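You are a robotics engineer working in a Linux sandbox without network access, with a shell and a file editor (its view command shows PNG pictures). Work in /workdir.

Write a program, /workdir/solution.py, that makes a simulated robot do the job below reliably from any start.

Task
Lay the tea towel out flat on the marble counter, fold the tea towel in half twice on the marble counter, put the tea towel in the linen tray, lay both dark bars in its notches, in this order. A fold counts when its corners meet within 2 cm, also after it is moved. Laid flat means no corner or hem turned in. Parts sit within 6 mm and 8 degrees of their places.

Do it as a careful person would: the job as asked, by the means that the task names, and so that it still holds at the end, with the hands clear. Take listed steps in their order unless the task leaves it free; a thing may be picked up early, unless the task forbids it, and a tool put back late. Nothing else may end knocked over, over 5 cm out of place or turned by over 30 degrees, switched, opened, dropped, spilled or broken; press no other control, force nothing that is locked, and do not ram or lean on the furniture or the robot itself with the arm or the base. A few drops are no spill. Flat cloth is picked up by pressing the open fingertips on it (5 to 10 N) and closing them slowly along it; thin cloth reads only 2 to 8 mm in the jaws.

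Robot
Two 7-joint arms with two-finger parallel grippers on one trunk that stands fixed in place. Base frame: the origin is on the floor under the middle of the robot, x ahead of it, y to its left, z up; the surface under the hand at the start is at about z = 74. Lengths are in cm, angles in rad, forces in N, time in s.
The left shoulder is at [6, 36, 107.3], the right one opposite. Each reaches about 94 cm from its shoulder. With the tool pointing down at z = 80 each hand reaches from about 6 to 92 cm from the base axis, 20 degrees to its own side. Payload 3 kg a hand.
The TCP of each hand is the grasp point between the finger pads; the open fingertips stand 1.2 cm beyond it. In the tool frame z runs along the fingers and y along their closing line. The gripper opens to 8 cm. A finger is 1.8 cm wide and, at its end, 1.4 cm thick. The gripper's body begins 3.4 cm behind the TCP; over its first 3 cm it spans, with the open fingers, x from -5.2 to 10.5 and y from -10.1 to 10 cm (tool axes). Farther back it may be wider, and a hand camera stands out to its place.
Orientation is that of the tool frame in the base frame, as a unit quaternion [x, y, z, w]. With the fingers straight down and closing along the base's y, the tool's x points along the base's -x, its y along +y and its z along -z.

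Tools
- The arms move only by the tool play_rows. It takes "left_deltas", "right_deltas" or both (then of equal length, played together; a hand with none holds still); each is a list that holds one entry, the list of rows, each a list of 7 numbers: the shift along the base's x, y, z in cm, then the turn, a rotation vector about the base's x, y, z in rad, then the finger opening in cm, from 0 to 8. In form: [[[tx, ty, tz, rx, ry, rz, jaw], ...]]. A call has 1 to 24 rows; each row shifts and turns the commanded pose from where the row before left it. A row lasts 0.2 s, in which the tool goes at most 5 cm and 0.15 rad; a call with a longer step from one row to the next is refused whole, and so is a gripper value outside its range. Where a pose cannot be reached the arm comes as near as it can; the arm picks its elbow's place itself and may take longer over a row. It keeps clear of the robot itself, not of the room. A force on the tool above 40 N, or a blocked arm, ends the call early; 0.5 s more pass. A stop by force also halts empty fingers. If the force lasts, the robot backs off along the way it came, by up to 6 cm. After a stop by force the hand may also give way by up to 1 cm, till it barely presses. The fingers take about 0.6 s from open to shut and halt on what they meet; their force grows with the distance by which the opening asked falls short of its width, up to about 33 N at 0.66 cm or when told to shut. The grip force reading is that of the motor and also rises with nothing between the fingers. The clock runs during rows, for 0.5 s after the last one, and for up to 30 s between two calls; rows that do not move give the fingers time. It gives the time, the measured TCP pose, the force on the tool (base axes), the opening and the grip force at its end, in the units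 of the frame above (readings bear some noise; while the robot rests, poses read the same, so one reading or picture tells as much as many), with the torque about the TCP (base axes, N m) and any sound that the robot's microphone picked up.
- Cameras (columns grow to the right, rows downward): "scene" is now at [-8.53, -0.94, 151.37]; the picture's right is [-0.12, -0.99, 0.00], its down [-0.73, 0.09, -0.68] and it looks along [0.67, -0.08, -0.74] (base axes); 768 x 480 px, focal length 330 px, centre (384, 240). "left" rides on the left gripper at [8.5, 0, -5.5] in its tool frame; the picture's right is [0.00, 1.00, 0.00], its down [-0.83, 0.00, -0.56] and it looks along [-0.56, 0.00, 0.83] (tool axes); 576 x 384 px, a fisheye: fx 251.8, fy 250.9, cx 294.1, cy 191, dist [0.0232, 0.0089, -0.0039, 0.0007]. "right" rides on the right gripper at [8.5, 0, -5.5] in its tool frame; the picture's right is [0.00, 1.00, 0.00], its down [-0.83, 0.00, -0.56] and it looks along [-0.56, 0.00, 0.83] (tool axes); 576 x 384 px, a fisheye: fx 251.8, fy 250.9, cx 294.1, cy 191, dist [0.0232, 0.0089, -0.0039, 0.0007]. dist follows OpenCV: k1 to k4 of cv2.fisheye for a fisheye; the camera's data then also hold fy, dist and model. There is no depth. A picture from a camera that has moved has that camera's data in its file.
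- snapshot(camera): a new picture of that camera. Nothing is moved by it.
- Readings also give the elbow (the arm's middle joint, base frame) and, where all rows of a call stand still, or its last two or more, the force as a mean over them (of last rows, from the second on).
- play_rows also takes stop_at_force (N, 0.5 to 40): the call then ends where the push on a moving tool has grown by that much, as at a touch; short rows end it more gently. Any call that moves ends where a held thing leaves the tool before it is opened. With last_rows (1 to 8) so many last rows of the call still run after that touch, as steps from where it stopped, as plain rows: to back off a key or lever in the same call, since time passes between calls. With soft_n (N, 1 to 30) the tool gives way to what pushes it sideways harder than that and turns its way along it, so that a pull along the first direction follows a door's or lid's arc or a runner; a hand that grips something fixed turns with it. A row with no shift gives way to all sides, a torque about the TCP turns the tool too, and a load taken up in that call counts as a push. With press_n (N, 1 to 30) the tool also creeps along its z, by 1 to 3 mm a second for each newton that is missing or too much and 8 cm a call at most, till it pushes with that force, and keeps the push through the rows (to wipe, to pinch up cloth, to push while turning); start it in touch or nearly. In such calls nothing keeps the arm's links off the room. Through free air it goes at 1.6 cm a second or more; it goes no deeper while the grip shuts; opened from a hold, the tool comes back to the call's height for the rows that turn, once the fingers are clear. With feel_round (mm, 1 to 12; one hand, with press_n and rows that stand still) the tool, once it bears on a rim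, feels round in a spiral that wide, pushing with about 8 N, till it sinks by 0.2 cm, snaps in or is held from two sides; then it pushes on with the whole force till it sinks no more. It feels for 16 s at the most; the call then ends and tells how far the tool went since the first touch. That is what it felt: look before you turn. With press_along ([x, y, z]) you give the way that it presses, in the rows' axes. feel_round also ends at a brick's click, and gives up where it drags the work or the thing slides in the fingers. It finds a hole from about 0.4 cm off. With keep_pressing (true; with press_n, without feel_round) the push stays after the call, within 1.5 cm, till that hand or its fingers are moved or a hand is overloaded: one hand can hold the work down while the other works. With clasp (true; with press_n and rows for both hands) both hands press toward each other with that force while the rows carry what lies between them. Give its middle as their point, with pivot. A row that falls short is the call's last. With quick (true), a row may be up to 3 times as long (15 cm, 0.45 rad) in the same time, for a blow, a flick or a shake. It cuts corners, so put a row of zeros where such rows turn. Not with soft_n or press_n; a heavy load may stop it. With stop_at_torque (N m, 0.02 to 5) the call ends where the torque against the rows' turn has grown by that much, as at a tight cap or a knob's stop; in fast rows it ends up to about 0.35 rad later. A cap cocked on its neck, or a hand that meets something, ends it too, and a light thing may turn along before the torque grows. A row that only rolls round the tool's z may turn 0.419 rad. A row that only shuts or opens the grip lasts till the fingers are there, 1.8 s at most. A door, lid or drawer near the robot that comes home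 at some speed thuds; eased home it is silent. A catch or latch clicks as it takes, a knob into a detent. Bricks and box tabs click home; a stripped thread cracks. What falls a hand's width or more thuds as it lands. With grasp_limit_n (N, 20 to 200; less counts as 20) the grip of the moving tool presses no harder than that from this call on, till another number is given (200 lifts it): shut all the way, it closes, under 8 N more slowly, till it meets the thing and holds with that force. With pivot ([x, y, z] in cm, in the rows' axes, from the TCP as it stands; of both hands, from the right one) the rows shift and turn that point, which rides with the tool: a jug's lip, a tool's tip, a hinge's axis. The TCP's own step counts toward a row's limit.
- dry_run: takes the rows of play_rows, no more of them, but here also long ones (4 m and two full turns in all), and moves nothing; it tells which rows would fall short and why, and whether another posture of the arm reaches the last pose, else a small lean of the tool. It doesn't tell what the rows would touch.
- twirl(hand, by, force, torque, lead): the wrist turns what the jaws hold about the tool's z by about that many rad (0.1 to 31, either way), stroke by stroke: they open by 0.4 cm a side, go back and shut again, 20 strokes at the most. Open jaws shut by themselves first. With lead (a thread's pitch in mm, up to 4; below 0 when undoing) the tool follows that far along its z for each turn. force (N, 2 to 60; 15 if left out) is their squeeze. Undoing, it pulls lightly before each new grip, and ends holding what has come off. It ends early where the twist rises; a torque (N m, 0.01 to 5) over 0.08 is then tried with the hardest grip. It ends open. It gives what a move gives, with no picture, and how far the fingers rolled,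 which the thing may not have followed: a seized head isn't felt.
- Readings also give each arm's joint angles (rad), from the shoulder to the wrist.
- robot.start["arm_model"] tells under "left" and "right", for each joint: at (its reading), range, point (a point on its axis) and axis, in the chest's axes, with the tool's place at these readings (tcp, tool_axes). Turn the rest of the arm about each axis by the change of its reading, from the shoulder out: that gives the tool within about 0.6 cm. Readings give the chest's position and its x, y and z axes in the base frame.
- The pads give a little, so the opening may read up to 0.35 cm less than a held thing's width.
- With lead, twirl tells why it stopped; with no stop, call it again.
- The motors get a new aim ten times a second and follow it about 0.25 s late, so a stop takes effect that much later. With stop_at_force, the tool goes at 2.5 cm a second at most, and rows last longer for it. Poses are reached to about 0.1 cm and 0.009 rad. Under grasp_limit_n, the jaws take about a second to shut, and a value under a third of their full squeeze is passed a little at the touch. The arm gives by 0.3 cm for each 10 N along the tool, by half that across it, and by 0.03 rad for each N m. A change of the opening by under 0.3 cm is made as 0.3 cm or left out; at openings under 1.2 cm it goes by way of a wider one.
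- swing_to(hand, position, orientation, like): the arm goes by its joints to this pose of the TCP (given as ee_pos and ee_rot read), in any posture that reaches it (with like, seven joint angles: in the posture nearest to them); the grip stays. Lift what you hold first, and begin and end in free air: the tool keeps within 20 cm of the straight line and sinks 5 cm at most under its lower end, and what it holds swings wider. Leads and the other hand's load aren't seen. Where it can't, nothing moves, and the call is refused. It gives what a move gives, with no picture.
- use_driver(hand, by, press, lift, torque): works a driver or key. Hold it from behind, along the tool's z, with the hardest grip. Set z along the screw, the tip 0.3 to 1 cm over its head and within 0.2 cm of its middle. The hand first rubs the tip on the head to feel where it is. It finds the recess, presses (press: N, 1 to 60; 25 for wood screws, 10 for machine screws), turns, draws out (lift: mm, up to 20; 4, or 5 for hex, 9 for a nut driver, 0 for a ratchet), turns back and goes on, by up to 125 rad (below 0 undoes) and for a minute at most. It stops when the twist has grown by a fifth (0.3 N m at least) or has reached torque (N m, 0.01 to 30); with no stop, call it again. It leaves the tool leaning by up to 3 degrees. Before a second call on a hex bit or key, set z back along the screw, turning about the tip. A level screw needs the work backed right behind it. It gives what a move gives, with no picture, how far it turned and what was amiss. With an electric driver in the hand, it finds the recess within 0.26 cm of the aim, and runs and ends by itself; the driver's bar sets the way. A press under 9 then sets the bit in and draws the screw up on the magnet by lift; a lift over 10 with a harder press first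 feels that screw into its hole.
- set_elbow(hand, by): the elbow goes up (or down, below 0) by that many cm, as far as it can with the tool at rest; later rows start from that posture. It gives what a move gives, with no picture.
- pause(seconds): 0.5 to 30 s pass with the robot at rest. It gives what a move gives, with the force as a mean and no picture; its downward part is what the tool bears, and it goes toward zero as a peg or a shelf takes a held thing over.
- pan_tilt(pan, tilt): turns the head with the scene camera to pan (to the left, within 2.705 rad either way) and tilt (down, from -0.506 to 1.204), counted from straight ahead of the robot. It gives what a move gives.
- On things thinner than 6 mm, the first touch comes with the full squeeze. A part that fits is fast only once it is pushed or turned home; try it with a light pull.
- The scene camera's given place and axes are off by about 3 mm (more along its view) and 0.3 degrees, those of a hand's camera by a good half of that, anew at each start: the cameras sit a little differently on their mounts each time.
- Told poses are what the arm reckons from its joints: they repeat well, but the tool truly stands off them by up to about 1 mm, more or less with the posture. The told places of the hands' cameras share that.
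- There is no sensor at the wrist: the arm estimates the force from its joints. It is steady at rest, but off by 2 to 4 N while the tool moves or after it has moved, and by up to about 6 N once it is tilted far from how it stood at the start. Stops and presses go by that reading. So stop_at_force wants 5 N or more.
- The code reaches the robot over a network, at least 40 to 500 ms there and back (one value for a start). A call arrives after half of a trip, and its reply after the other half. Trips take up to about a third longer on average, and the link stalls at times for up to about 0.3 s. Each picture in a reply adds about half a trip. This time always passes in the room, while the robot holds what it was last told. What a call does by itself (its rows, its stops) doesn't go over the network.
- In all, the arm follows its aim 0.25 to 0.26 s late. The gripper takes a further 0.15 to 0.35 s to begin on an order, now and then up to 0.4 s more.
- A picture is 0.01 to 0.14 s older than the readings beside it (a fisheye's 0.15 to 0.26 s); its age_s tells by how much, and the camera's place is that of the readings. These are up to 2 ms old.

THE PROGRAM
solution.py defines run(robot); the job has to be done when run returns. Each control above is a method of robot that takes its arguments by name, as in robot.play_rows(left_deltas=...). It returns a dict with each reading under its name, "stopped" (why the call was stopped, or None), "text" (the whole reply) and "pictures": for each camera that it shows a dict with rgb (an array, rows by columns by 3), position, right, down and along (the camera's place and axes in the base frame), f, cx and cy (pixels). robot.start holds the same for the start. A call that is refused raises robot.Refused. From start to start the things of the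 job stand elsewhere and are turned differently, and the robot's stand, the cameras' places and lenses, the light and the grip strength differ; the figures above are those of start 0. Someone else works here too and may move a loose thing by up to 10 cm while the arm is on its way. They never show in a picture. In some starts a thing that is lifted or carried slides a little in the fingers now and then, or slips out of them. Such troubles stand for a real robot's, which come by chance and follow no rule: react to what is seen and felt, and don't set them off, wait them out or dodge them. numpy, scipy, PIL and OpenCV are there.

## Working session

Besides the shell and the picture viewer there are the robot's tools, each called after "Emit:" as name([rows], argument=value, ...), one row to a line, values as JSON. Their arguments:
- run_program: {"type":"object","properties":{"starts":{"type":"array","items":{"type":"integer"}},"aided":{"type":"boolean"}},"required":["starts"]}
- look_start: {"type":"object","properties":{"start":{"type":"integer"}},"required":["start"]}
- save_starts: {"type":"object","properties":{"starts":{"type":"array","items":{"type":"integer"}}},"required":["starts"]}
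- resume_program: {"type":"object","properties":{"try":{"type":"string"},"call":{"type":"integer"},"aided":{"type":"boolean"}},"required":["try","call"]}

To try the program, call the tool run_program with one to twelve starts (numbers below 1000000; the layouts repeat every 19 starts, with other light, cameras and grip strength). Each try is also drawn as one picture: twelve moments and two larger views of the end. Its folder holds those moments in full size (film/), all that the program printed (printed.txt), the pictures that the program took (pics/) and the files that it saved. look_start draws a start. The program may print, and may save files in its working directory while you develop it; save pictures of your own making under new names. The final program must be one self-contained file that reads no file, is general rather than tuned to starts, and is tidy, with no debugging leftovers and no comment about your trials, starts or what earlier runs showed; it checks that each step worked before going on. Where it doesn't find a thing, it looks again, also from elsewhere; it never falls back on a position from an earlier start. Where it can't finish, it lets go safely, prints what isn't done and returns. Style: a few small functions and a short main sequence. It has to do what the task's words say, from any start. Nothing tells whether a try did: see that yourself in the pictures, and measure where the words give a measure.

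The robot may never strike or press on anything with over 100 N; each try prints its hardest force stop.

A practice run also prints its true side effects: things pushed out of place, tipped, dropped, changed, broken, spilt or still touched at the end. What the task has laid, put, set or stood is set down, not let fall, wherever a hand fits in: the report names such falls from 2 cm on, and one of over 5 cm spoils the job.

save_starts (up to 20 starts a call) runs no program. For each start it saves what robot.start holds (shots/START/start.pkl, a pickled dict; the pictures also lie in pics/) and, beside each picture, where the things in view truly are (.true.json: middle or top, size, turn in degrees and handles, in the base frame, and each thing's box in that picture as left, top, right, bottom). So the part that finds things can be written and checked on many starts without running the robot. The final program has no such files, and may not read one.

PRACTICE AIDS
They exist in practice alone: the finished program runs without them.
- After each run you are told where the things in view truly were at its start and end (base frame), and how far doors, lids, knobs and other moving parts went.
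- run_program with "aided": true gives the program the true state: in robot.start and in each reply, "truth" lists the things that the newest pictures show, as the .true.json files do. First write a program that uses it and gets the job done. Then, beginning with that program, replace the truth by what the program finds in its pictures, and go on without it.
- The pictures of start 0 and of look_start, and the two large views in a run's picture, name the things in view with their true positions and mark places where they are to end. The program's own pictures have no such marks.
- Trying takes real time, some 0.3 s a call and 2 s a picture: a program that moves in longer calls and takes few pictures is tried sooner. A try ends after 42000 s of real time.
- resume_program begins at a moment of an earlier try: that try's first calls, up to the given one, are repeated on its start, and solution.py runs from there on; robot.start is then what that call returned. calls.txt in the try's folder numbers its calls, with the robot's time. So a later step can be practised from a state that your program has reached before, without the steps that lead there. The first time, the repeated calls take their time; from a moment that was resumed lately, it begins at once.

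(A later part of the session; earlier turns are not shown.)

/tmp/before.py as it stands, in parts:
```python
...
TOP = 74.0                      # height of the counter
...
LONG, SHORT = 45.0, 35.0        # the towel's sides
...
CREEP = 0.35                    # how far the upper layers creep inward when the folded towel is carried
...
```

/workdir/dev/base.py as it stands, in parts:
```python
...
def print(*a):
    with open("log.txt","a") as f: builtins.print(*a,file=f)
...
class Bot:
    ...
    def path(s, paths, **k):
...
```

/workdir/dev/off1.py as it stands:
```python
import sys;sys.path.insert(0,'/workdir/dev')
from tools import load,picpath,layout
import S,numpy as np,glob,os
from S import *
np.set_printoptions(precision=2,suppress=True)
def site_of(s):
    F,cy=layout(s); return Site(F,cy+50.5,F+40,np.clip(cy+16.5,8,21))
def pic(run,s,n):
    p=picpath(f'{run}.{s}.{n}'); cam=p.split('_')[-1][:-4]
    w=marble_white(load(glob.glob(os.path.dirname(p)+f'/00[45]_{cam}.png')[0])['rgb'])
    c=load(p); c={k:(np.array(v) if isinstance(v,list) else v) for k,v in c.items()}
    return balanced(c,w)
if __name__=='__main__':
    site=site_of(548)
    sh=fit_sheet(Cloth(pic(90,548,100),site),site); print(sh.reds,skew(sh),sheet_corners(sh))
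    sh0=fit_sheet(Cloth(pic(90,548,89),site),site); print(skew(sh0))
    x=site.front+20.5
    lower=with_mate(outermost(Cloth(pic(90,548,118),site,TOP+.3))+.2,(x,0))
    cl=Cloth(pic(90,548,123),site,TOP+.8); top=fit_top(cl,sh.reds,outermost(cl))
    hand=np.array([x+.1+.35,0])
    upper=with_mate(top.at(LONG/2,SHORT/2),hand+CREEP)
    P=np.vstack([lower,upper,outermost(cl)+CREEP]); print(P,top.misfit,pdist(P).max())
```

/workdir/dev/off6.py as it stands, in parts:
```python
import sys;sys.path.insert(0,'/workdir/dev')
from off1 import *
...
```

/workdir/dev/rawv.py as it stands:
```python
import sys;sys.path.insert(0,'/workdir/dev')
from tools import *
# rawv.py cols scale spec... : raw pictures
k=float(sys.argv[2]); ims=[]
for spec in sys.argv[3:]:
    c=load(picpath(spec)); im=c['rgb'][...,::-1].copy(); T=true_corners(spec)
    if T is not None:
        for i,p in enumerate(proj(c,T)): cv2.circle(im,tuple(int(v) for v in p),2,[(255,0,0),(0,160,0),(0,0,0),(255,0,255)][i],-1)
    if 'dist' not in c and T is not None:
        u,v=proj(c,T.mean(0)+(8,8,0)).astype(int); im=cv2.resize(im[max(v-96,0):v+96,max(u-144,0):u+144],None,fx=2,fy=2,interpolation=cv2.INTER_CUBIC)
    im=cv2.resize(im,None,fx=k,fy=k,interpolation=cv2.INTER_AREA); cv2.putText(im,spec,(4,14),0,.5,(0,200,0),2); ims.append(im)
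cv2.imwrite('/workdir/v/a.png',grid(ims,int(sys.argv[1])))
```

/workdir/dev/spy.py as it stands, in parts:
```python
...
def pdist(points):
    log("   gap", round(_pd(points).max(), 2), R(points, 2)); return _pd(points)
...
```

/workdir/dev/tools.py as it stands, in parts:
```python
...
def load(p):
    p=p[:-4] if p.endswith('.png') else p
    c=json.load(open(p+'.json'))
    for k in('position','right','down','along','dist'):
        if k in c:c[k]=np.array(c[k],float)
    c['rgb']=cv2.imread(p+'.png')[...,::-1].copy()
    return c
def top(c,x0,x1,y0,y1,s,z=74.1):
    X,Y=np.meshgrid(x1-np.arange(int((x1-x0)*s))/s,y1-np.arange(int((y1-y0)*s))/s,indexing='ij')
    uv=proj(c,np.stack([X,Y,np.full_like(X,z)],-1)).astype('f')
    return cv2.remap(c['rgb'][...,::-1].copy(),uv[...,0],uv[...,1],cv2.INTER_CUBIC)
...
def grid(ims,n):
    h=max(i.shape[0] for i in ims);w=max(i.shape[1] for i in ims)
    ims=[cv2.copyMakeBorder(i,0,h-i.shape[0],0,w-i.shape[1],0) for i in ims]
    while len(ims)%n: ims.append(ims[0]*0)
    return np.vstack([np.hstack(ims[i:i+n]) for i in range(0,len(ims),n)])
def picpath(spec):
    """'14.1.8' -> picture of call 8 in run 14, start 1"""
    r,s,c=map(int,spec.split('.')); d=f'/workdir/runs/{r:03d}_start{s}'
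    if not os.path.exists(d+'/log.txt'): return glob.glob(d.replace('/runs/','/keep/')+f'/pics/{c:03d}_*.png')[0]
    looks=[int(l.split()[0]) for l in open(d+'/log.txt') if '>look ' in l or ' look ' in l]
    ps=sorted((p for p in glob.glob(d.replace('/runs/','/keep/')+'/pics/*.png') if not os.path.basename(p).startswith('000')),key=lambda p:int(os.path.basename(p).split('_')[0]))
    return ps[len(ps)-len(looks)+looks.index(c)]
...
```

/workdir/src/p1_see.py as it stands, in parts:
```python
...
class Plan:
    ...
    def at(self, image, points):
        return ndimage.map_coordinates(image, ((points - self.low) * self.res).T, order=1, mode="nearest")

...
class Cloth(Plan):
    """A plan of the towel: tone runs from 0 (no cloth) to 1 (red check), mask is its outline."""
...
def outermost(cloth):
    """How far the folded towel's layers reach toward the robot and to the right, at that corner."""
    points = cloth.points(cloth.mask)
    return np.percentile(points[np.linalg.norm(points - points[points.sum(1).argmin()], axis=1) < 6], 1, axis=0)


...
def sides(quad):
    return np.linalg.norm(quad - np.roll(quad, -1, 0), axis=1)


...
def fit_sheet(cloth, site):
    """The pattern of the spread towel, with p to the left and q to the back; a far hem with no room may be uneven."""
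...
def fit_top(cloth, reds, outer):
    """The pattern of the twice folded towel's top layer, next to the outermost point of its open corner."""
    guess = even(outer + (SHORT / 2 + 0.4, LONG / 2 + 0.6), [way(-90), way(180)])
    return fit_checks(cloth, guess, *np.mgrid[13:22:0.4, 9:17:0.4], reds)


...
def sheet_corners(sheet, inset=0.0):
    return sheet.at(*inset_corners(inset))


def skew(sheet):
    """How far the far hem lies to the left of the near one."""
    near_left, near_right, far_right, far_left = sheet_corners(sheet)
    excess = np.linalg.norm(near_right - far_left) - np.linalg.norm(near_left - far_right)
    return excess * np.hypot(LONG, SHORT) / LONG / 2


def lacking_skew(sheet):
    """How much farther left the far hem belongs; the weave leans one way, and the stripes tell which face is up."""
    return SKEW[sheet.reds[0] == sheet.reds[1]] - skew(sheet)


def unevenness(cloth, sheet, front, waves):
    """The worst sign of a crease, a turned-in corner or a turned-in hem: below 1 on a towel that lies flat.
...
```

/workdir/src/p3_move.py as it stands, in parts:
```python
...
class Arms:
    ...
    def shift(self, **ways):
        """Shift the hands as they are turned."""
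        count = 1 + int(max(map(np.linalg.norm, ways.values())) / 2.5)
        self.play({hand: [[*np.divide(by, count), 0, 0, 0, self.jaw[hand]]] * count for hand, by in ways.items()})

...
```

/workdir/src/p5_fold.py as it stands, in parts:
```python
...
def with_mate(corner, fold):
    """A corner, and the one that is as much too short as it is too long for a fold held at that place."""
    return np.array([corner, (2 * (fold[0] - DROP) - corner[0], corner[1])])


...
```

```bash
cd /workdir; for d in runs/095_*; do mkdir -p keep/$(basename $d); cp -r $d/pics keep/$(basename $d)/; done; ls keep/095_start582/pics | wc -l; python3 - <<'E'
import numpy as np
from scipy.spatial.distance import pdist
C={571:[[52.5,-28.6,75.7],[53.0,-28.7,75.5],[52.7,-28.8,74.9],[53.3,-28.6,76.0]],
572:[[57.4,-34.7,74.9],[57.7,-35.4,75.1],[57.5,-35.2,74.9],[58.6,-34.2,76.0]],
573:[[58.2,-39.4,75.2],[58.1,-39.5,76.0],[58.1,-39.7,76.1],[58.4,-39.1,75.1]],
574:[[58.3,-34.2,76.1],[57.8,-34.5,74.9],[58.0,-34.6,75.1],[58.4,-34.2,75.9]],
575:[[61.8,-39.9,75.1],[63.4,-39.1,75.2],[63.5,-39.1,74.9],[62.6,-39.4,75.6]],
576:[[57.6,-43.4,75.2],[58.0,-43.6,75.1],[58.0,-43.3,74.9],[58.2,-43.6,76.1]],
577:[[46.9,-43.7,75.5],[47.9,-43.2,75.0],[47.9,-43.5,74.9],[48.2,-43.3,75.9]],
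578:[[58.5,-33.7,76.2],[58.7,-33.6,74.9],[58.5,-33.7,75.0],[58.4,-33.8,75.8]],
579:[[52.2,-28.7,76.0],[53.1,-28.6,74.9],[53.1,-28.9,75.1],[52.5,-28.7,75.2]],
580:[[63.2,-28.5,75.8],[63.3,-28.4,74.9],[63.5,-28.4,75.1],[63.0,-28.3,75.2]],
581:[[57.5,-46.0,75.4],[58.4,-45.0,75.1],[58.3,-44.6,74.9],[59.2,-45.1,75.9]],
582:[[58.8,-28.7,75.9],[59.9,-31.3,74.9],[58.4,-29.5,74.9],[59.5,-29.8,75.7]]}
for k,v in C.items(): v=np.array(v); print(k,round(pdist(v).max(),2),round(pdist(v[:,:2]).max(),2))
E
for s in 582 581 576 573 579; do ls keep/095_start$s/pics | grep png | sort -n | tail -22 | tr '\n' ' '; echo; done
```

```text
160
571 1.27 0.8
572 1.85 1.5
573 1.2 0.67
574 1.33 0.67
575 1.89 1.88
576 1.25 0.63
577 1.42 1.36
578 1.32 0.36
579 1.42 0.92
580 0.91 0.51
581 1.99 1.92
582 2.99 2.82
499_left.png 508_left.png 510_left.png 511_right.png 523_right.png 528_right.png 533_left.png 547_left.png 549_right.png 563_right.png 565_right.png 573_right.png 575_right.png 582_right.png 591_right.png 593_right.png 603_right.png 613_right.png 615_right.png 625_right.png 631_right.png 637_right.png 
032_right.png 050_right.png 053_right.png 073_left.png 084_left.png 087_left.png 088_right.png 101_right.png 107_right.png 113_left.png 129_left.png 138_left.png 141_right.png 156_right.png 158_right.png 167_right.png 169_right.png 180_right.png 183_right.png 195_right.png 201_right.png 208_right.png 
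033_right.png 051_right.png 053_right.png 074_left.png 085_left.png 088_left.png 089_right.png 102_right.png 108_right.png 114_left.png 130_left.png 132_right.png 148_right.png 150_right.png 159_right.png 161_right.png 172_right.png 174_right.png 185_right.png 192_right.png 199_right.png 205_right.png 
241_right.png 255_right.png 257_right.png 274_left.png 276_left.png 277_right.png 289_right.png 294_right.png 299_left.png 314_left.png 316_right.png 330_right.png 332_right.png 341_right.png 343_right.png 353_right.png 355_right.png 362_right.png 364_right.png 374_right.png 380_right.png 387_right.png 
465_right.png 474_right.png 489_left.png 499_left.png 501_left.png 502_right.png 513_right.png 519_right.png 524_left.png 538_left.png 540_right.png 554_right.png 556_right.png 564_right.png 566_right.png 576_right.png 578_right.png 580_right.png 583_right.png 593_right.png 599_right.png 605_right.png 
```

```bash
cd /workdir && python3 dev/rawv.py 3 0.85 95.582.523 95.582.528 95.582.533 95.582.547 95.582.565 95.582.625 95.581.101 95.581.107 95.581.113 95.581.138 95.581.158 95.581.195
```

```text
(no output)
```

View /workdir/v/a.png

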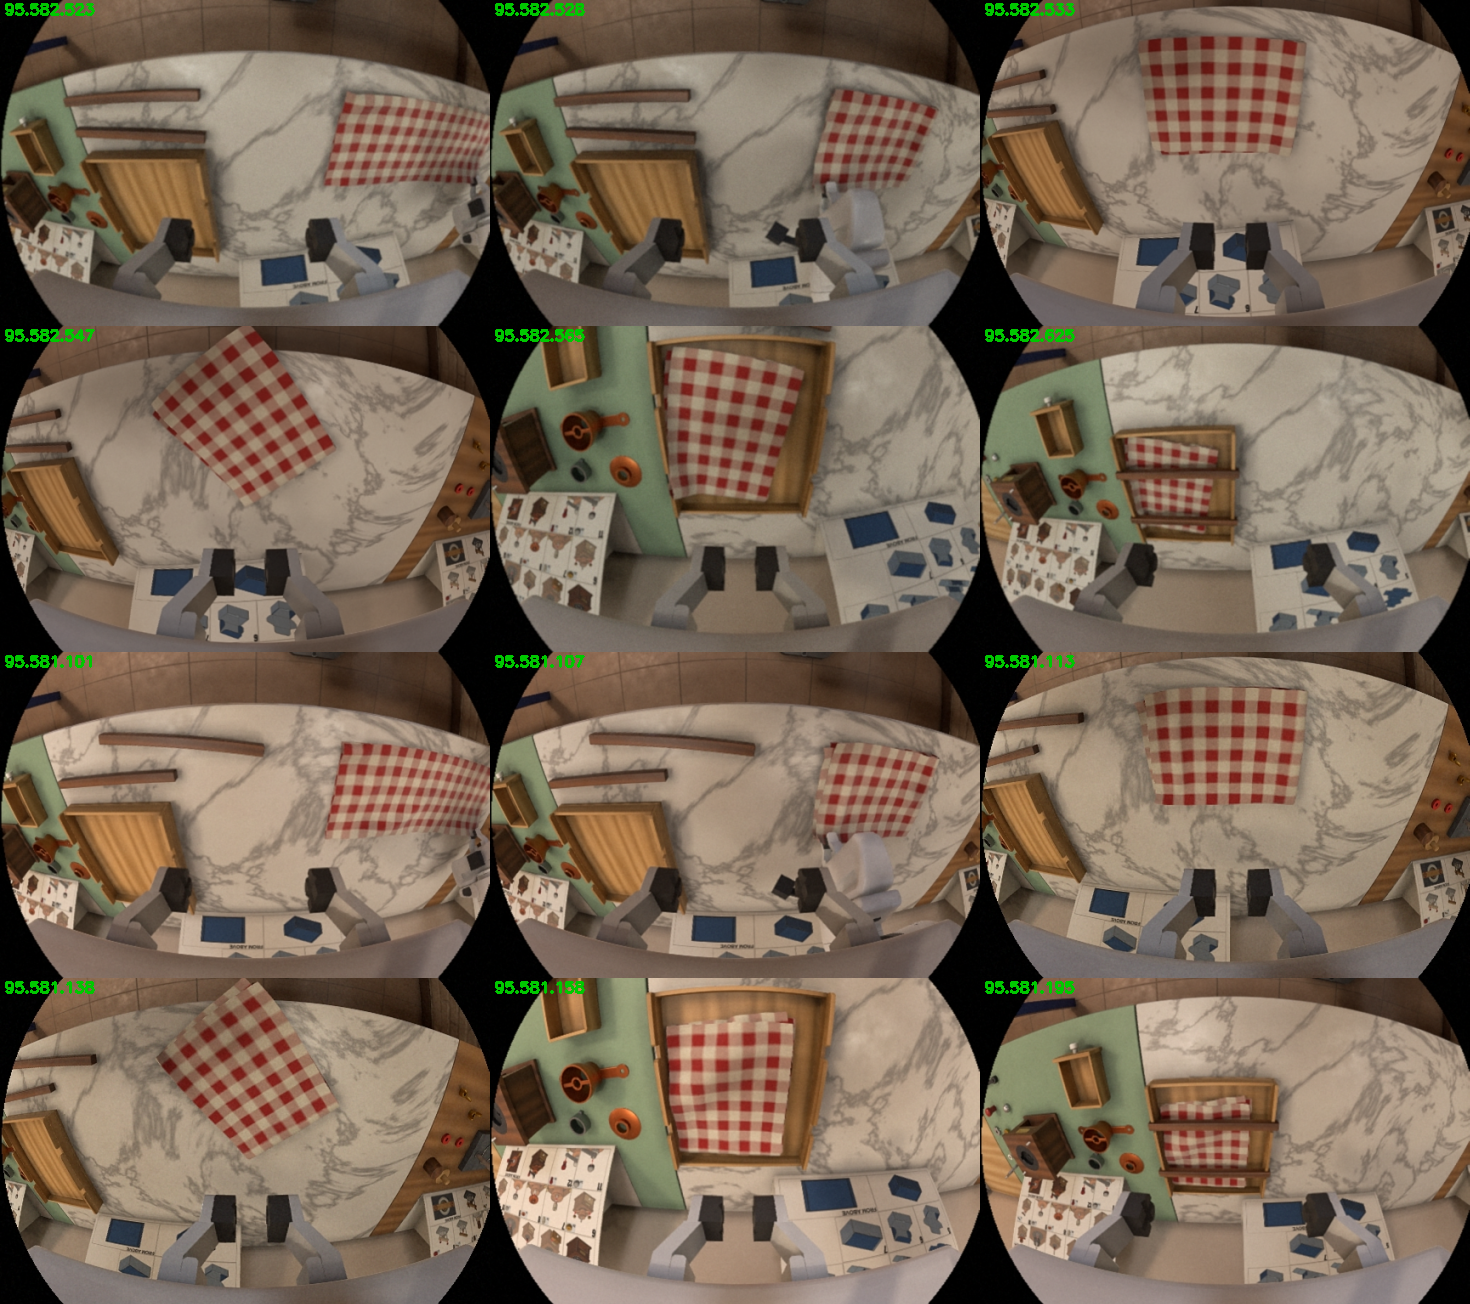

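```bash
cd /workdir && grep -n "def top" -A8 dev/tools.py; cat > dev/off7.py <<'E'
import sys;sys.path.insert(0,'/workdir/dev')
from tools import *
ims=[]
for a in sys.argv[2:]:
    spec,x,y,z,r=a.split(','); x,y,z,r=map(float,(x,y,z,r)); c=load(picpath(spec))
    im=top(c,x-r,x+r,y-r,y+r,180/r,z); im=np.clip(im.astype('f')*200/np.percentile(im,80),0,255).astype('u1')[:360,:360].copy()
    cv2.putText(im,spec,(4,14),0,.5,(0,200,0),2); ims.append(im)
cv2.imwrite('/workdir/v/a.png',grid(ims,int(sys.argv[1])))
E
python3 dev/off7.py 4 95.582.508,60,17,74,26 95.582.511,72,0,74,10 95.582.523,48,-1,74.3,8 95.582.528,48,-1,74.7,8 95.582.533,48,-1,74.7,8 95.582.547,41,8.5,74.6,8 95.582.563,61,-33,75.5,8 95.582.565,61,-33,75.5,8 95.581.101,48,-10,74.3,8 95.581.107,48,-10,74.7,8 95.581.113,48,-10,74.7,8 95.581.158,61,-48,75.5,8
```

```text
17:def top(c,x0,x1,y0,y1,s,z=74.1):
18-    X,Y=np.meshgrid(x1-np.arange(int((x1-x0)*s))/s,y1-np.arange(int((y1-y0)*s))/s,indexing='ij')
19-    uv=proj(c,np.stack([X,Y,np.full_like(X,z)],-1)).astype('f')
20-    return cv2.remap(c['rgb'][...,::-1].copy(),uv[...,0],uv[...,1],cv2.INTER_CUBIC)
21-def truth(i,name):
22-    out=[]
23-    for c in('scene','left','right'):
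24-        for x in json.load(open(f'/workdir/shots/{i}/pics/000_{c}.true.json'))['things']:
25-            x.pop('box',None)
```

View /workdir/v/a.png

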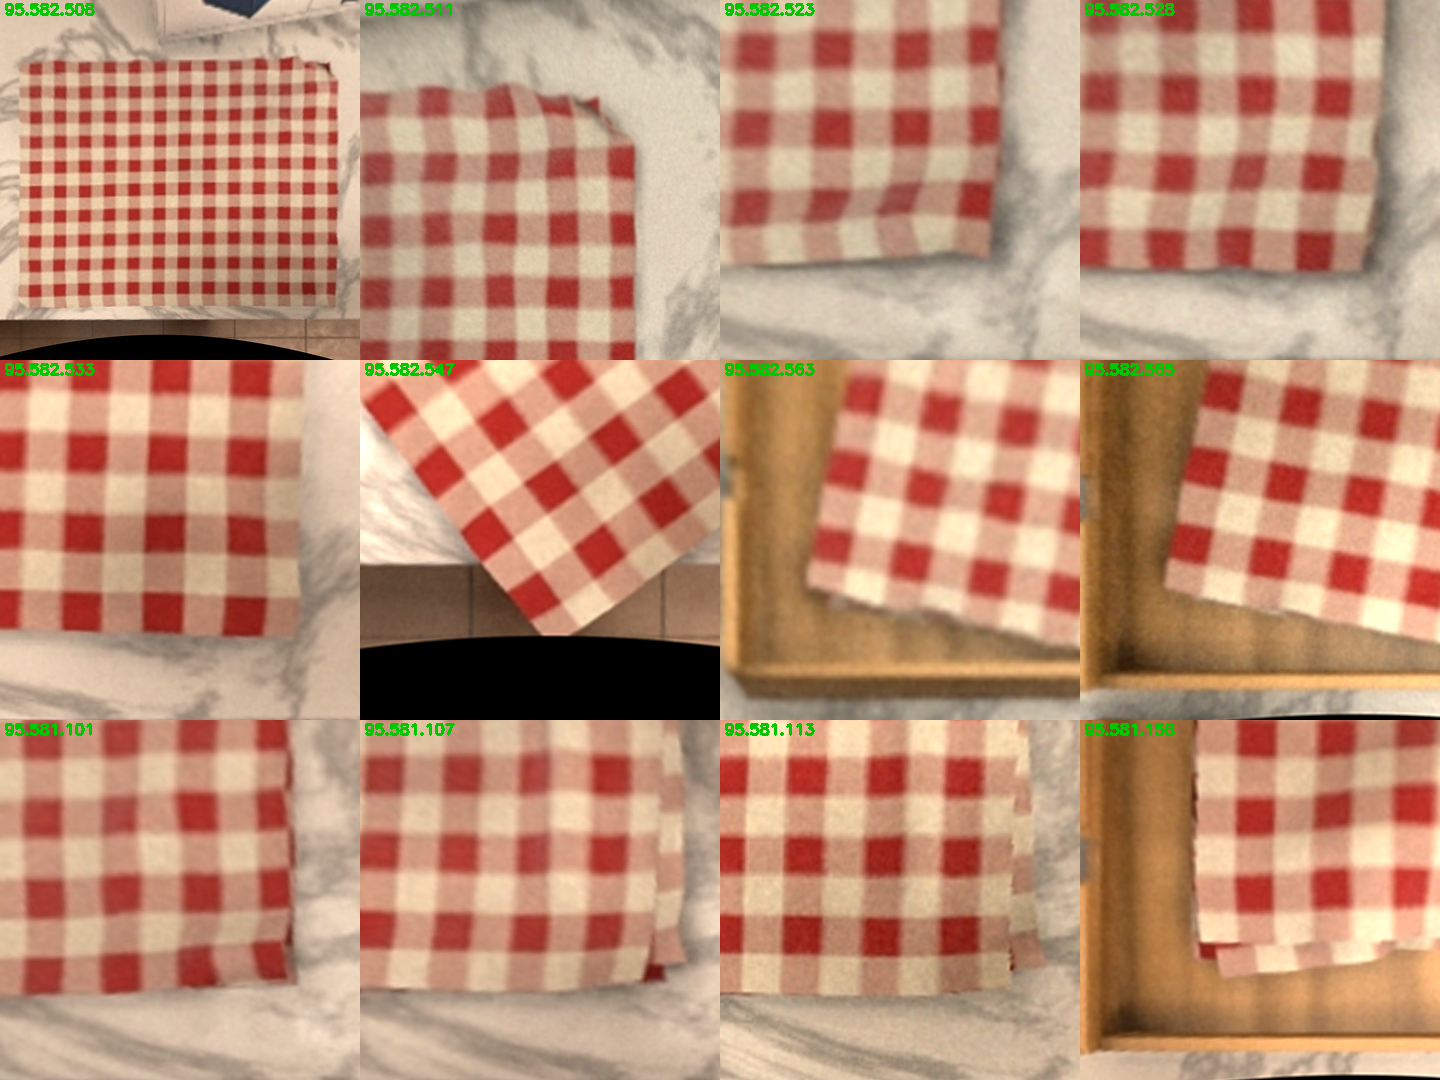

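```bash
cd /workdir && sed -n '/^class Sheet/,$p' src/p1_see.py; cat > dev/off8.py <<'E'
import sys;sys.path.insert(0,'/workdir/dev')
from off1 import *
import json
run=int(sys.argv[1])
for s in map(int,sys.argv[2:]):
  site=site_of(s); print('==',s); k=0
  for p in sorted(glob.glob(f'keep/{run:03d}_start{s}/pics/*t.json'),key=lambda p:int(os.path.basename(p).split('_')[0])):
    n=int(os.path.basename(p).split('_')[0]); c=json.load(open(p)); P=c['position']
    if 'left' in p and abs(P[2]-112.5)<1 and n>20:
        cl=Cloth(pic(run,s,n),site); k=0
        try:
            sh=fit_sheet(cl,site)
            if sh.misfit<.14: print(n,'U %.2f'%unevenness(cl,sh,site.front+.5,0),sh.reds,'skew %.2f lack %.2f'%(skew(sh),lacking_skew(sh)),np.round(8.49-np.linalg.norm(sheet_corners(sh)-sheet_corners(sh,6),axis=1),1),np.round(sides(sheet_corners(sh)),1),round(sh.flaw,2),flush=True)
            else: print(n,'-')
        except Trouble: print(n,'x',end=' ')
    if 'right' in p and abs(P[2]-102.5)<.6 and abs(P[1]-site.lane+36)<2.5:
        x=site.front+20.5
        if k==0: lower=with_mate(outermost(Cloth(pic(run,s,n),site,TOP+.3))+.2,(x,0)); shift=np.array([.1,-.9])
        else:
            cl=Cloth(pic(run,s,n),site,TOP+.8); top=fit_top(cl,sh.reds,outermost(cl))
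            upper=with_mate(top.at(LONG/2,SHORT/2),np.array([x+shift[0]-.35,0])+CREEP)
            Q=np.vstack([lower,upper,outermost(cl)+CREEP]); miss=lower.mean(0)-upper.mean(0); shift=shift+np.clip(.85*miss,-1.5,1.5)
            print('    swing',n,'misfit %.3f gap %.2f'%(top.misfit,pdist(Q).max()),np.round(Q-lower[0],1).tolist())
        k+=1
E
(timeout 500 python3 dev/off8.py 95 579 581 575 > /tmp/o1 &  timeout 500 python3 dev/off8.py 95 582 573 572 580 > /tmp/o2; wait); cat /tmp/o1 /tmp/o2
```

```text
== 579
86 U 2.23 (1, 1) skew -2.41 lack 2.41 [-1.7 -0.1 -0.5 -0.1] [47.  34.9 44.5 37. ] 0.58
96 U 1.78 (1, 1) skew -2.96 lack 2.96 [-1.7  0.1 -0.9  0.6] [47.1 34.2 45.  36.5] 0.46
107 U 2.00 (1, 1) skew 1.36 lack -1.36 [ 0.7 -0.3 -0.5  1. ] [45.5 34.3 44.4 33.2] 0.52
118 U 2.12 (1, 1) skew 0.37 lack -0.37 [-0.1 -0.2 -0.5  0.9] [46.  34.3 44.2 34.8] 0.55
    swing 141 misfit 0.061 gap 3.23 [[0.0, 0.0], [2.6, 0.0], [0.9, -0.4], [1.9, -0.4], [-0.4, -1.1]]
150 x 168 U 1.84 (1, 1) skew -1.44 lack 1.44 [-0.8  0.5 -0.6 -0.3] [46.4 34.7 45.1 36. ] 0.48
178 U 1.99 (1, 1) skew -0.30 lack 0.30 [-1.3  0.6 -0.6 -0.2] [45.9 33.8 44.7 37. ] 0.52
    swing 199 misfit 0.055 gap 3.36 [[0.0, 0.0], [3.0, 0.0], [1.2, -0.8], [2.0, -0.8], [-0.2, -0.9]]
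208 x 226 U 2.00 (1, 1) skew -0.96 lack 0.96 [-0.8 -0.  -0.4 -0.3] [46.8 35.1 44.8 36. ] 0.52
236 U 1.89 (1, 1) skew -0.07 lack 0.07 [-0.8  0.  -0.4 -0.1] [46.4 34.7 44.7 36.4] 0.49
271 x 288 U 1.85 (1, 1) skew -1.39 lack 1.39 [-1.4  0.3 -0.3 -0.5] [47.1 34.8 44.7 36.4] 0.48
298 U 1.93 (1, 1) skew -0.13 lack 0.13 [-1.3  0.1 -0.3 -0.3] [46.7 33.8 44.5 37. ] 0.5
327 x 344 U 1.95 (1, 1) skew -1.46 lack 1.46 [-1.2  0.3 -0.5 -0.4] [47.  34.9 44.9 36.3] 0.51
354 U 1.85 (1, 1) skew -0.19 lack 0.19 [-1.4  0.5 -0.5 -0.3] [45.8 33.9 44.6 37.3] 0.48
388 x 405 x 438 x 489 U 1.74 (1, 1) skew -0.98 lack 0.98 [-0.4  0.1 -0.8 -0.6] [45.5 36.1 45.  35.8] 0.45
499 U 1.87 (1, 1) skew 0.40 lack -0.40 [-0.1 -0.2 -0.8 -0.5] [45.6 35.9 45.5 36.1] 0.49
    swing 519 misfit 0.052 gap 1.76 [[0.0, 0.0], [0.2, 0.0], [-0.7, -1.3], [1.1, -1.3], [-0.2, -1.1]]
== 581
73 U 0.78 (1, 0) skew -0.77 lack 2.67 [ 0.1 -0.1  0.   0.3] [45.6 34.9 45.  34.2] 0.14
84 U 0.58 (1, 0) skew 1.60 lack 0.30 [ 0.  -0.2  0.   0.3] [44.9 34.5 44.4 34.8] 0.14
    swing 107 misfit 0.059 gap 1.55 [[0.0, 0.0], [0.6, 0.0], [0.5, 0.5], [0.3, 0.5], [0.3, -1.0]]
== 575
71 U 0.55 (1, 0) skew -1.08 lack 2.98 [-0.2 -0.1 -0.2  0.1] [46.1 35.1 45.3 34.7] 0.14
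82 U 0.56 (1, 0) skew 1.81 lack 0.09 [-0.2 -0.2 -0.1  0.1] [45.4 34.4 44.5 35. ] 0.13
    swing 106 misfit 0.047 gap 2.30 [[0.0, 0.0], [1.4, 0.0], [0.8, -0.8], [0.8, -0.8], [0.4, -2.1]]
115 x 135 U 0.49 (1, 0) skew -0.20 lack 2.10 [ 0.  -0.1 -0.2  0.1] [45.3 35.1 45.6 34.9] 0.13
145 U 0.50 (1, 0) skew 1.46 lack 0.44 [-0.1 -0.1 -0.2 -0.1] [45.1 34.7 45.7 35.3] 0.13
155 U 0.48 (1, 0) skew 1.31 lack 0.59 [-0.2 -0.2 -0.2 -0. ] [45.1 34.6 45.5 35.4] 0.13
    swing 177 misfit 0.044 gap 1.74 [[0.0, 0.0], [0.6, 0.0], [0.2, -1.3], [0.6, -1.3], [0.6, -1.7]]
== 582
80 U 0.58 (1, 0) skew -1.09 lack 2.99 [-0.  -0.4 -0.4  0.3] [45.4 35.7 45.2 34.8] 0.15
91 U 0.59 (1, 0) skew 1.95 lack -0.05 [ 0.1 -0.7 -0.3  0.3] [45.4 35.1 44.7 34.9] 0.15
113 x 122 x 159 x 193 x 241 U 1.03 (1, 1) skew -0.19 lack 0.19 [ 0.2  0.  -0.7 -0.5] [45.2 36.1 45.9 35.8] 0.27
    swing 263 misfit 0.052 gap 2.02 [[0.0, 0.0], [-0.2, 0.0], [-1.0, -0.3], [1.0, -0.3], [-0.4, -0.3]]
271 x 289 U 0.96 (1, 1) skew 0.20 lack -0.20 [ 0.2 -0.1 -0.4 -0. ] [46.2 35.3 45.3 34.8] 0.25
    swing 309 misfit 0.054 gap 2.72 [[0.0, 0.0], [-0.6, 0.0], [-1.6, -0.7], [1.2, -0.7], [-0.8, -0.3]]
317 x 335 x 386 U 1.34 (1, 1) skew -0.03 lack 0.03 [-0.   0.3  1.  -0. ] [45.7 34.2 45.2 34.2] 0.32
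401 U 1.32 (1, 1) skew 0.22 lack -0.22 [-0.1  0.1  1.1 -0. ] [45.8 34.1 44.9 34.8] 0.34
417 U 1.29 (1, 1) skew 0.30 lack -0.30 [-0.   0.1  1.1 -0.1] [45.8 34.2 45.  34.9] 0.32
467 U 3.68 (1, 1) skew -0.20 lack 0.20 [0.  0.1 1.6 1.2] [45.4 34.5 44.  31.3] 0.43
483 U 1.51 (1, 1) skew 0.62 lack -0.62 [-0.2 -0.1  1.3 -0.2] [45.7 34.9 43.7 35.5] 0.28
499 U 1.47 (1, 1) skew 0.64 lack -0.64 [-0.2 -0.1  1.3 -0.2] [45.7 34.9 43.7 35.6] 0.28
508 U 1.39 (1, 1) skew 0.33 lack -0.33 [-0.1 -0.1  1.2 -0.2] [45.9 35.  44.3 35.4] 0.29
    swing 528 misfit 0.057 gap 2.36 [[0.0, 0.0], [-0.6, 0.0], [-1.4, -0.4], [1.0, -0.4], [-0.6, -0.3]]
== 573
56 x 110 U 1.00 (1, 1) skew -0.02 lack 0.02 [ 0.1 -0.2 -0.2 -0.6] [46.  35.1 45.8 35.1] 0.16
    swing 132 misfit 0.047 gap 2.37 [[0.0, 0.0], [0.2, 0.0], [-1.0, 0.4], [1.4, 0.4], [-0.2, -0.1]]
141 x 160 U 0.59 (1, 1) skew 0.31 lack -0.31 [ 0.  -0.1  0.1 -0.5] [46.6 34.6 45.4 35.1] 0.15
182 x 198 x 227 x 274 U 0.81 (0, 0) skew -0.10 lack 0.10 [ 0.1  0.1 -0.5 -0.4] [45.3 34.8 46.3 34.9] 0.21
    swing 294 misfit 0.048 gap 1.26 [[0.0, 0.0], [0.6, 0.0], [0.2, -1.1], [0.6, -1.1], [0.3, -1.1]]
== 572
73 U 0.69 (1, 0) skew -0.82 lack 2.72 [-0.  -0.2 -0.2  0.1] [45.7 35.2 45.4 35.2] 0.18
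84 U 0.68 (1, 0) skew 1.50 lack 0.40 [ 0.  -0.3 -0.1  0.3] [45.5 34.4 44.9 35.3] 0.18
    swing 108 misfit 0.047 gap 1.51 [[0.0, 0.0], [0.2, 0.0], [-0.6, -0.5], [1.0, -0.5], [-0.4, -1.1]]
== 580
60 x 114 U 1.41 (1, 1) skew 0.35 lack -0.35 [-0.2 -0.3  0.5 -0.7] [45.7 35.1 44.8 35.9] 0.37
131 U 1.32 (1, 1) skew 0.35 lack -0.35 [-0.2 -0.3  0.4 -0.6] [45.7 35.3 44.6 36.2] 0.34
149 U 1.33 (1, 1) skew 0.38 lack -0.38 [-0.2 -0.4  0.5 -0.5] [45.8 35.3 44.6 36.2] 0.35
203 U 1.11 (1, 1) skew 0.35 lack -0.35 [ 0.  -0.4  0.3 -0.5] [45.7 35.  45.4 35.6] 0.29
    swing 224 misfit 0.044 gap 2.45 [[0.0, 0.0], [0.6, 0.0], [-0.8, -1.2], [1.6, -1.2], [-0.3, -0.7]]
```

```bash
cd /workdir && cat dev/swq.py; grep -n "^def \|^class " src/p1_see.py; sed -n '/^def basis\|^def checks\|^class Fit\|^Sheet/,$p' src/p1_see.py | head -5; sed -n 205,335p src/p1_see.py
```

```text
import sys,glob,re,numpy as np
sp=lambda T,n=3:np.linalg.norm((T[:,None]-T)[...,:n],axis=2).max()
for run in sys.argv[1:]:
  for d in sorted(glob.glob(f'runs/{int(run):03d}_start*')):
    print(d[5:]); t=''; hm={}; sk=''; ft=''
    for l in open(d+'/log.txt'):
        w=l.split()
        if l[0].isdigit() and w[1]!='[0]': t=w[1]
        if l.startswith('**'): print('  ',t,l.strip()[:150])
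        if l.startswith('   fit_sheet'): sk='U %s skew %s'%(w[2],w[4])
        if l.startswith('   flat'): S=np.array(eval(w[1]))
        if l.startswith('   hem_middle'): hm[int(w[1])]=eval(w[2])
        if l.startswith('   fit_top'): print('        fit',w[1],end='')
        if l.startswith('   gap'): print(' GAP',w[1])
        if l.startswith('   peek'):
            P=np.array(eval(w[2]))
            if w[1]=='strip': print('  ',t,sk,'aim L %+.2f R %+.2f'%(hm[1][0]-S[2:,0].mean(),hm[-1][0]-S[:2,0].mean()),' L',(P[3]-P[2]).round(1)[:2],'R',(P[0]-P[1]).round(1)[:2]); continue
            print('     %-6s split %+.1f,%+.1f mid %+.1f,%+.1f low %+.1f,%+.1f z %s  %.1f/%.1f'%(w[1],*(P[2]-P[3])[:2],*(P[2:].mean(0)-P[:2].mean(0))[:2],*(P[0]-P[1])[:2],(P[:,2]-74).round(1),sp(P,2),sp(P)),end='\n' if w[1]=='tray' else '')
3:def project(pic, points):
16:def marble_white(rgb):
24:def balanced(pic, white):
29:def colours(pic, points):
40:class Plan:
66:def largest(mask):
71:class Cloth(Plan):
91:def check_pattern(p, q, reds, firsts=(1.32, 1.615)):
102:def corner_weight(p, q):
112:def fit_corner(cloth, at, long, short, reds):
128:def find_corners(cloth, limit):
153:def lies_on_top(cloth, corner):
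173:def tip_of(cloth, outward):
182:def outermost(cloth):
188:def outline(cloth, beyond=0.0):
204:def in_order(quad, ahead):
210:def sides(quad):
214:def check_size(quad, length, width, slack):
223:def whole_pattern(p, q, reds):
230:def fit_checks(cloth, guess, p, q, reds=None, front=0.0, back=np.inf):
261:def even(middle, ways):
266:def fit_sheet(cloth, site):
275:def fit_end(cloth, sheet, side):
281:def lengthwise(quad):
286:def fit_pack(cloth, quad):
292:def fit_top(cloth, reds, outer):
298:def fit_flap(cloth, reds):
305:def inset_corners(inset):
310:def sheet_corners(sheet, inset=0.0):
314:def skew(sheet):
321:def lacking_skew(sheet):
326:def unevenness(cloth, sheet, front, waves):
Sheet = namedtuple("Sheet", "at misfit flaw reds")


def whole_pattern(p, q, reds):
    """The tone at p along the towel's length and q along its width from its middle."""
    """A quadrangle's near left, near right, far right and far left corner, as seen looking along ahead."""
    ways = np.array([way(heading(ahead) + turn) for turn in (135, -135, -45, 45)])
    return quad[np.argmax(ways @ np.array([unit(corner - quad.mean(0)) for corner in quad]).T, 1)]


def sides(quad):
    return np.linalg.norm(quad - np.roll(quad, -1, 0), axis=1)


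def check_size(quad, length, width, slack):
    if (np.abs(sides(quad) - [length, width] * 2).reshape(2, 2) > slack).any():
        raise Trouble("the towel is out of shape")
    return quad


Sheet = namedtuple("Sheet", "at misfit flaw reds")


def whole_pattern(p, q, reds):
    """The tone at p along the towel's length and q along its width from its middle."""
    a, b = [0.5 + (0.5 - red) * np.tanh(2.7 * np.sin(np.pi * s / STRIPE)) for s, red in zip((p, q), reds)]
    inside = (1 + np.tanh((LONG / 2 - np.abs(p)) / 0.2)) * (1 + np.tanh((SHORT / 2 - np.abs(q)) / 0.2)) / 4
    return inside * np.minimum(0.22 + 0.3 * (a + b) + 0.4 * a * b, 1)


def fit_checks(cloth, guess, p, q, reds=None, front=0.0, back=np.inf):
    """Bend a grid of the towel's check pattern, from guessed places, on to the cloth between two values of x.

    The result gives the places of the pattern's points, the mean and the worst misfit, and which stripes are red.
    """
    terms = lambda p, q: np.polynomial.legendre.legvander2d(np.divide(p, LONG / 2), np.divide(q, SHORT / 2), (6, 5))
    basis, orders = terms(p, q).reshape(p.size, -1), np.add.outer(range(7), range(6)).ravel()

    def refine(shape, reds, order, blur):
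        tone = cv2.GaussianBlur(cloth.tone, (0, 0), blur * cloth.res)
        model = ndimage.gaussian_filter(whole_pattern(p, q, reds), blur / 0.4).ravel()
        slopes = np.gradient(tone, 1 / cloth.res)
        stiffness = np.tile(np.where(orders > order, 1e6, 1 + orders ** 2 / 4), 2)
        for _ in range(12):
            spots = basis @ shape
            on_top = spots[:, 0] > front
            error = (model - cloth.at(tone, spots)) * on_top
            slope = np.hstack([basis * (cloth.at(s, spots) * on_top)[:, None] for s in slopes])
            shape = shape + np.linalg.solve(slope.T @ slope + np.diag(stiffness), slope.T @ error).reshape(2, -1).T
        return error.std(), shape, reds, (error * (spots[:, 0] < back)).reshape(p.shape)

    start = np.linalg.lstsq(basis, guess(p.ravel(), q.ravel()), rcond=None)[0]
    fit = min((refine(start, these, 2, 0.5) for these in ([reds] if reds else product((0, 1), repeat=2))),
              key=lambda f: f[0])
    for order, blur in ((4, 0.5), (11, 0.2)):
        fit = refine(fit[1], fit[2], order, blur)
    misfit, shape, reds, error = fit
    flaw = np.sqrt(ndimage.gaussian_filter(error ** 2, 1.5).max())
    return Sheet(lambda p, q: (terms(p, q) @ shape).squeeze(), misfit, flaw, reds)


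def even(middle, ways):
    """The places of a pattern that lies evenly, with the towel's middle at a place and p and q along two ways."""
    return lambda p, q: middle + np.c_[p, q] @ np.array(ways)


def fit_sheet(cloth, site):
    """The pattern of the spread towel, with p to the left and q to the back; a far hem with no room may be uneven."""
    quad = check_size(in_order(outline(cloth), way(0)), LONG, SHORT, 7)
    back, room = lengthwise(quad), site.back - site.front - SHORT + 1.5
    guess = even(np.average(quad, 0, (1, 1, 3, 3)) - SHORT / 4 * back, [(quad[3] - quad[2]) / LONG, back])
    return fit_checks(cloth, guess, *np.mgrid[-23.2:23.3:0.4, -18.2:18.3:0.4], None,
                      site.front + 0.6, site.back + 2 * room)


def fit_end(cloth, sheet, side):
    """The pattern along the spread towel's left (1) or right (-1) hem, refined in a close picture."""
    p, q = np.mgrid[13:23.3:0.4, -12:12.1:0.4]
    return fit_checks(cloth, sheet.at, side * p, q, sheet.reds)


def lengthwise(quad):
    """The way from a quadrangle's near side to its far one."""
    return unit(quad[2:].sum(0) - quad[:2].sum(0))


def fit_pack(cloth, quad):
    """The pattern of the twice folded towel's top layer, with p and q toward its near left corner."""
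    ways = np.array([-lengthwise(quad), left_of(lengthwise(quad))])
    return fit_checks(cloth, even(quad.mean(0) - (LONG / 4, SHORT / 4) @ ways, ways), *np.mgrid[2:21.7:0.4, 2:16.5:0.4])


def fit_top(cloth, reds, outer):
    """The pattern of the twice folded towel's top layer, next to the outermost point of its open corner."""
    guess = even(outer + (SHORT / 2 + 0.4, LONG / 2 + 0.6), [way(-90), way(180)])
    return fit_checks(cloth, guess, *np.mgrid[13:22:0.4, 9:17:0.4], reds)


def fit_flap(cloth, reds):
    """The pattern of the once folded towel's top layer."""
    quad = check_size(in_order(outline(cloth), way(0)), LONG, SHORT / 2, 4)
    guess = even(quad[2:].mean(0), [unit(quad[3] - quad[2]), lengthwise(quad)])
    return fit_checks(cloth, guess, *np.mgrid[-21.7:21.8:0.4, -15.5:-3:0.4], reds)


def inset_corners(inset):
    """The p and q of the near left, near right, far right and far left corner, so far inside of both hems."""
    return np.array([1, -1, -1, 1]) * (LONG / 2 - inset), np.array([-1, -1, 1, 1]) * (SHORT / 2 - inset)


def sheet_corners(sheet, inset=0.0):
    return sheet.at(*inset_corners(inset))


def skew(sheet):
    """How far the far hem lies to the left of the near one."""
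    near_left, near_right, far_right, far_left = sheet_corners(sheet)
    excess = np.linalg.norm(near_right - far_left) - np.linalg.norm(near_left - far_right)
    return excess * np.hypot(LONG, SHORT) / LONG / 2


def lacking_skew(sheet):
    """How much farther left the far hem belongs; the weave leans one way, and the stripes tell which face is up."""
    return SKEW[sheet.reds[0] == sheet.reds[1]] - skew(sheet)


def unevenness(cloth, sheet, front, waves):
    """The worst sign of a crease, a turned-in corner or a turned-in hem: below 1 on a towel that lies flat.

    Each gentle wave that it is known to have may shorten its sides.
    """
    quad, tips = sheet_corners(sheet), 1.6 * sheet_corners(sheet, 3) - 0.6 * sheet_corners(sheet, 7)
    blunt = 6 * np.sqrt(2) - np.linalg.norm(quad - sheet_corners(sheet, 6), axis=1)
    bare = (1 - cloth.at(cloth.tone, tips) / whole_pattern(*inset_corners(0.6), sheet.reds)) * (tips[:, 0] > front)
    return max(sheet.flaw / 0.26, *blunt / 0.85, *bare / 0.7, *([LONG, SHORT] * 2 - sides(quad) - 0.8 * waves))
```

```bash
cd /workdir; ls; diff solution.py old/solution_095.py && echo same; wc -l solution.py src/*; ls runs | tail -15
```

```text
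__pycache__
dev
keep
old
pics
runs
sheet_old.txt
shots
solution.py
src
start0
v
same
  1450 solution.py
    63 src/p0_head.py
   334 src/p1_see.py
   158 src/p2_things.py
   204 src/p3_move.py
   347 src/p4_towel.py
   202 src/p5_fold.py
   142 src/p6_bars.py
  2900 total
092_start563
093_start549
094_start541
095_start571
095_start572
095_start573
095_start574
095_start575
095_start576
095_start577
095_start578
095_start579
095_start580
095_start581
095_start582
```

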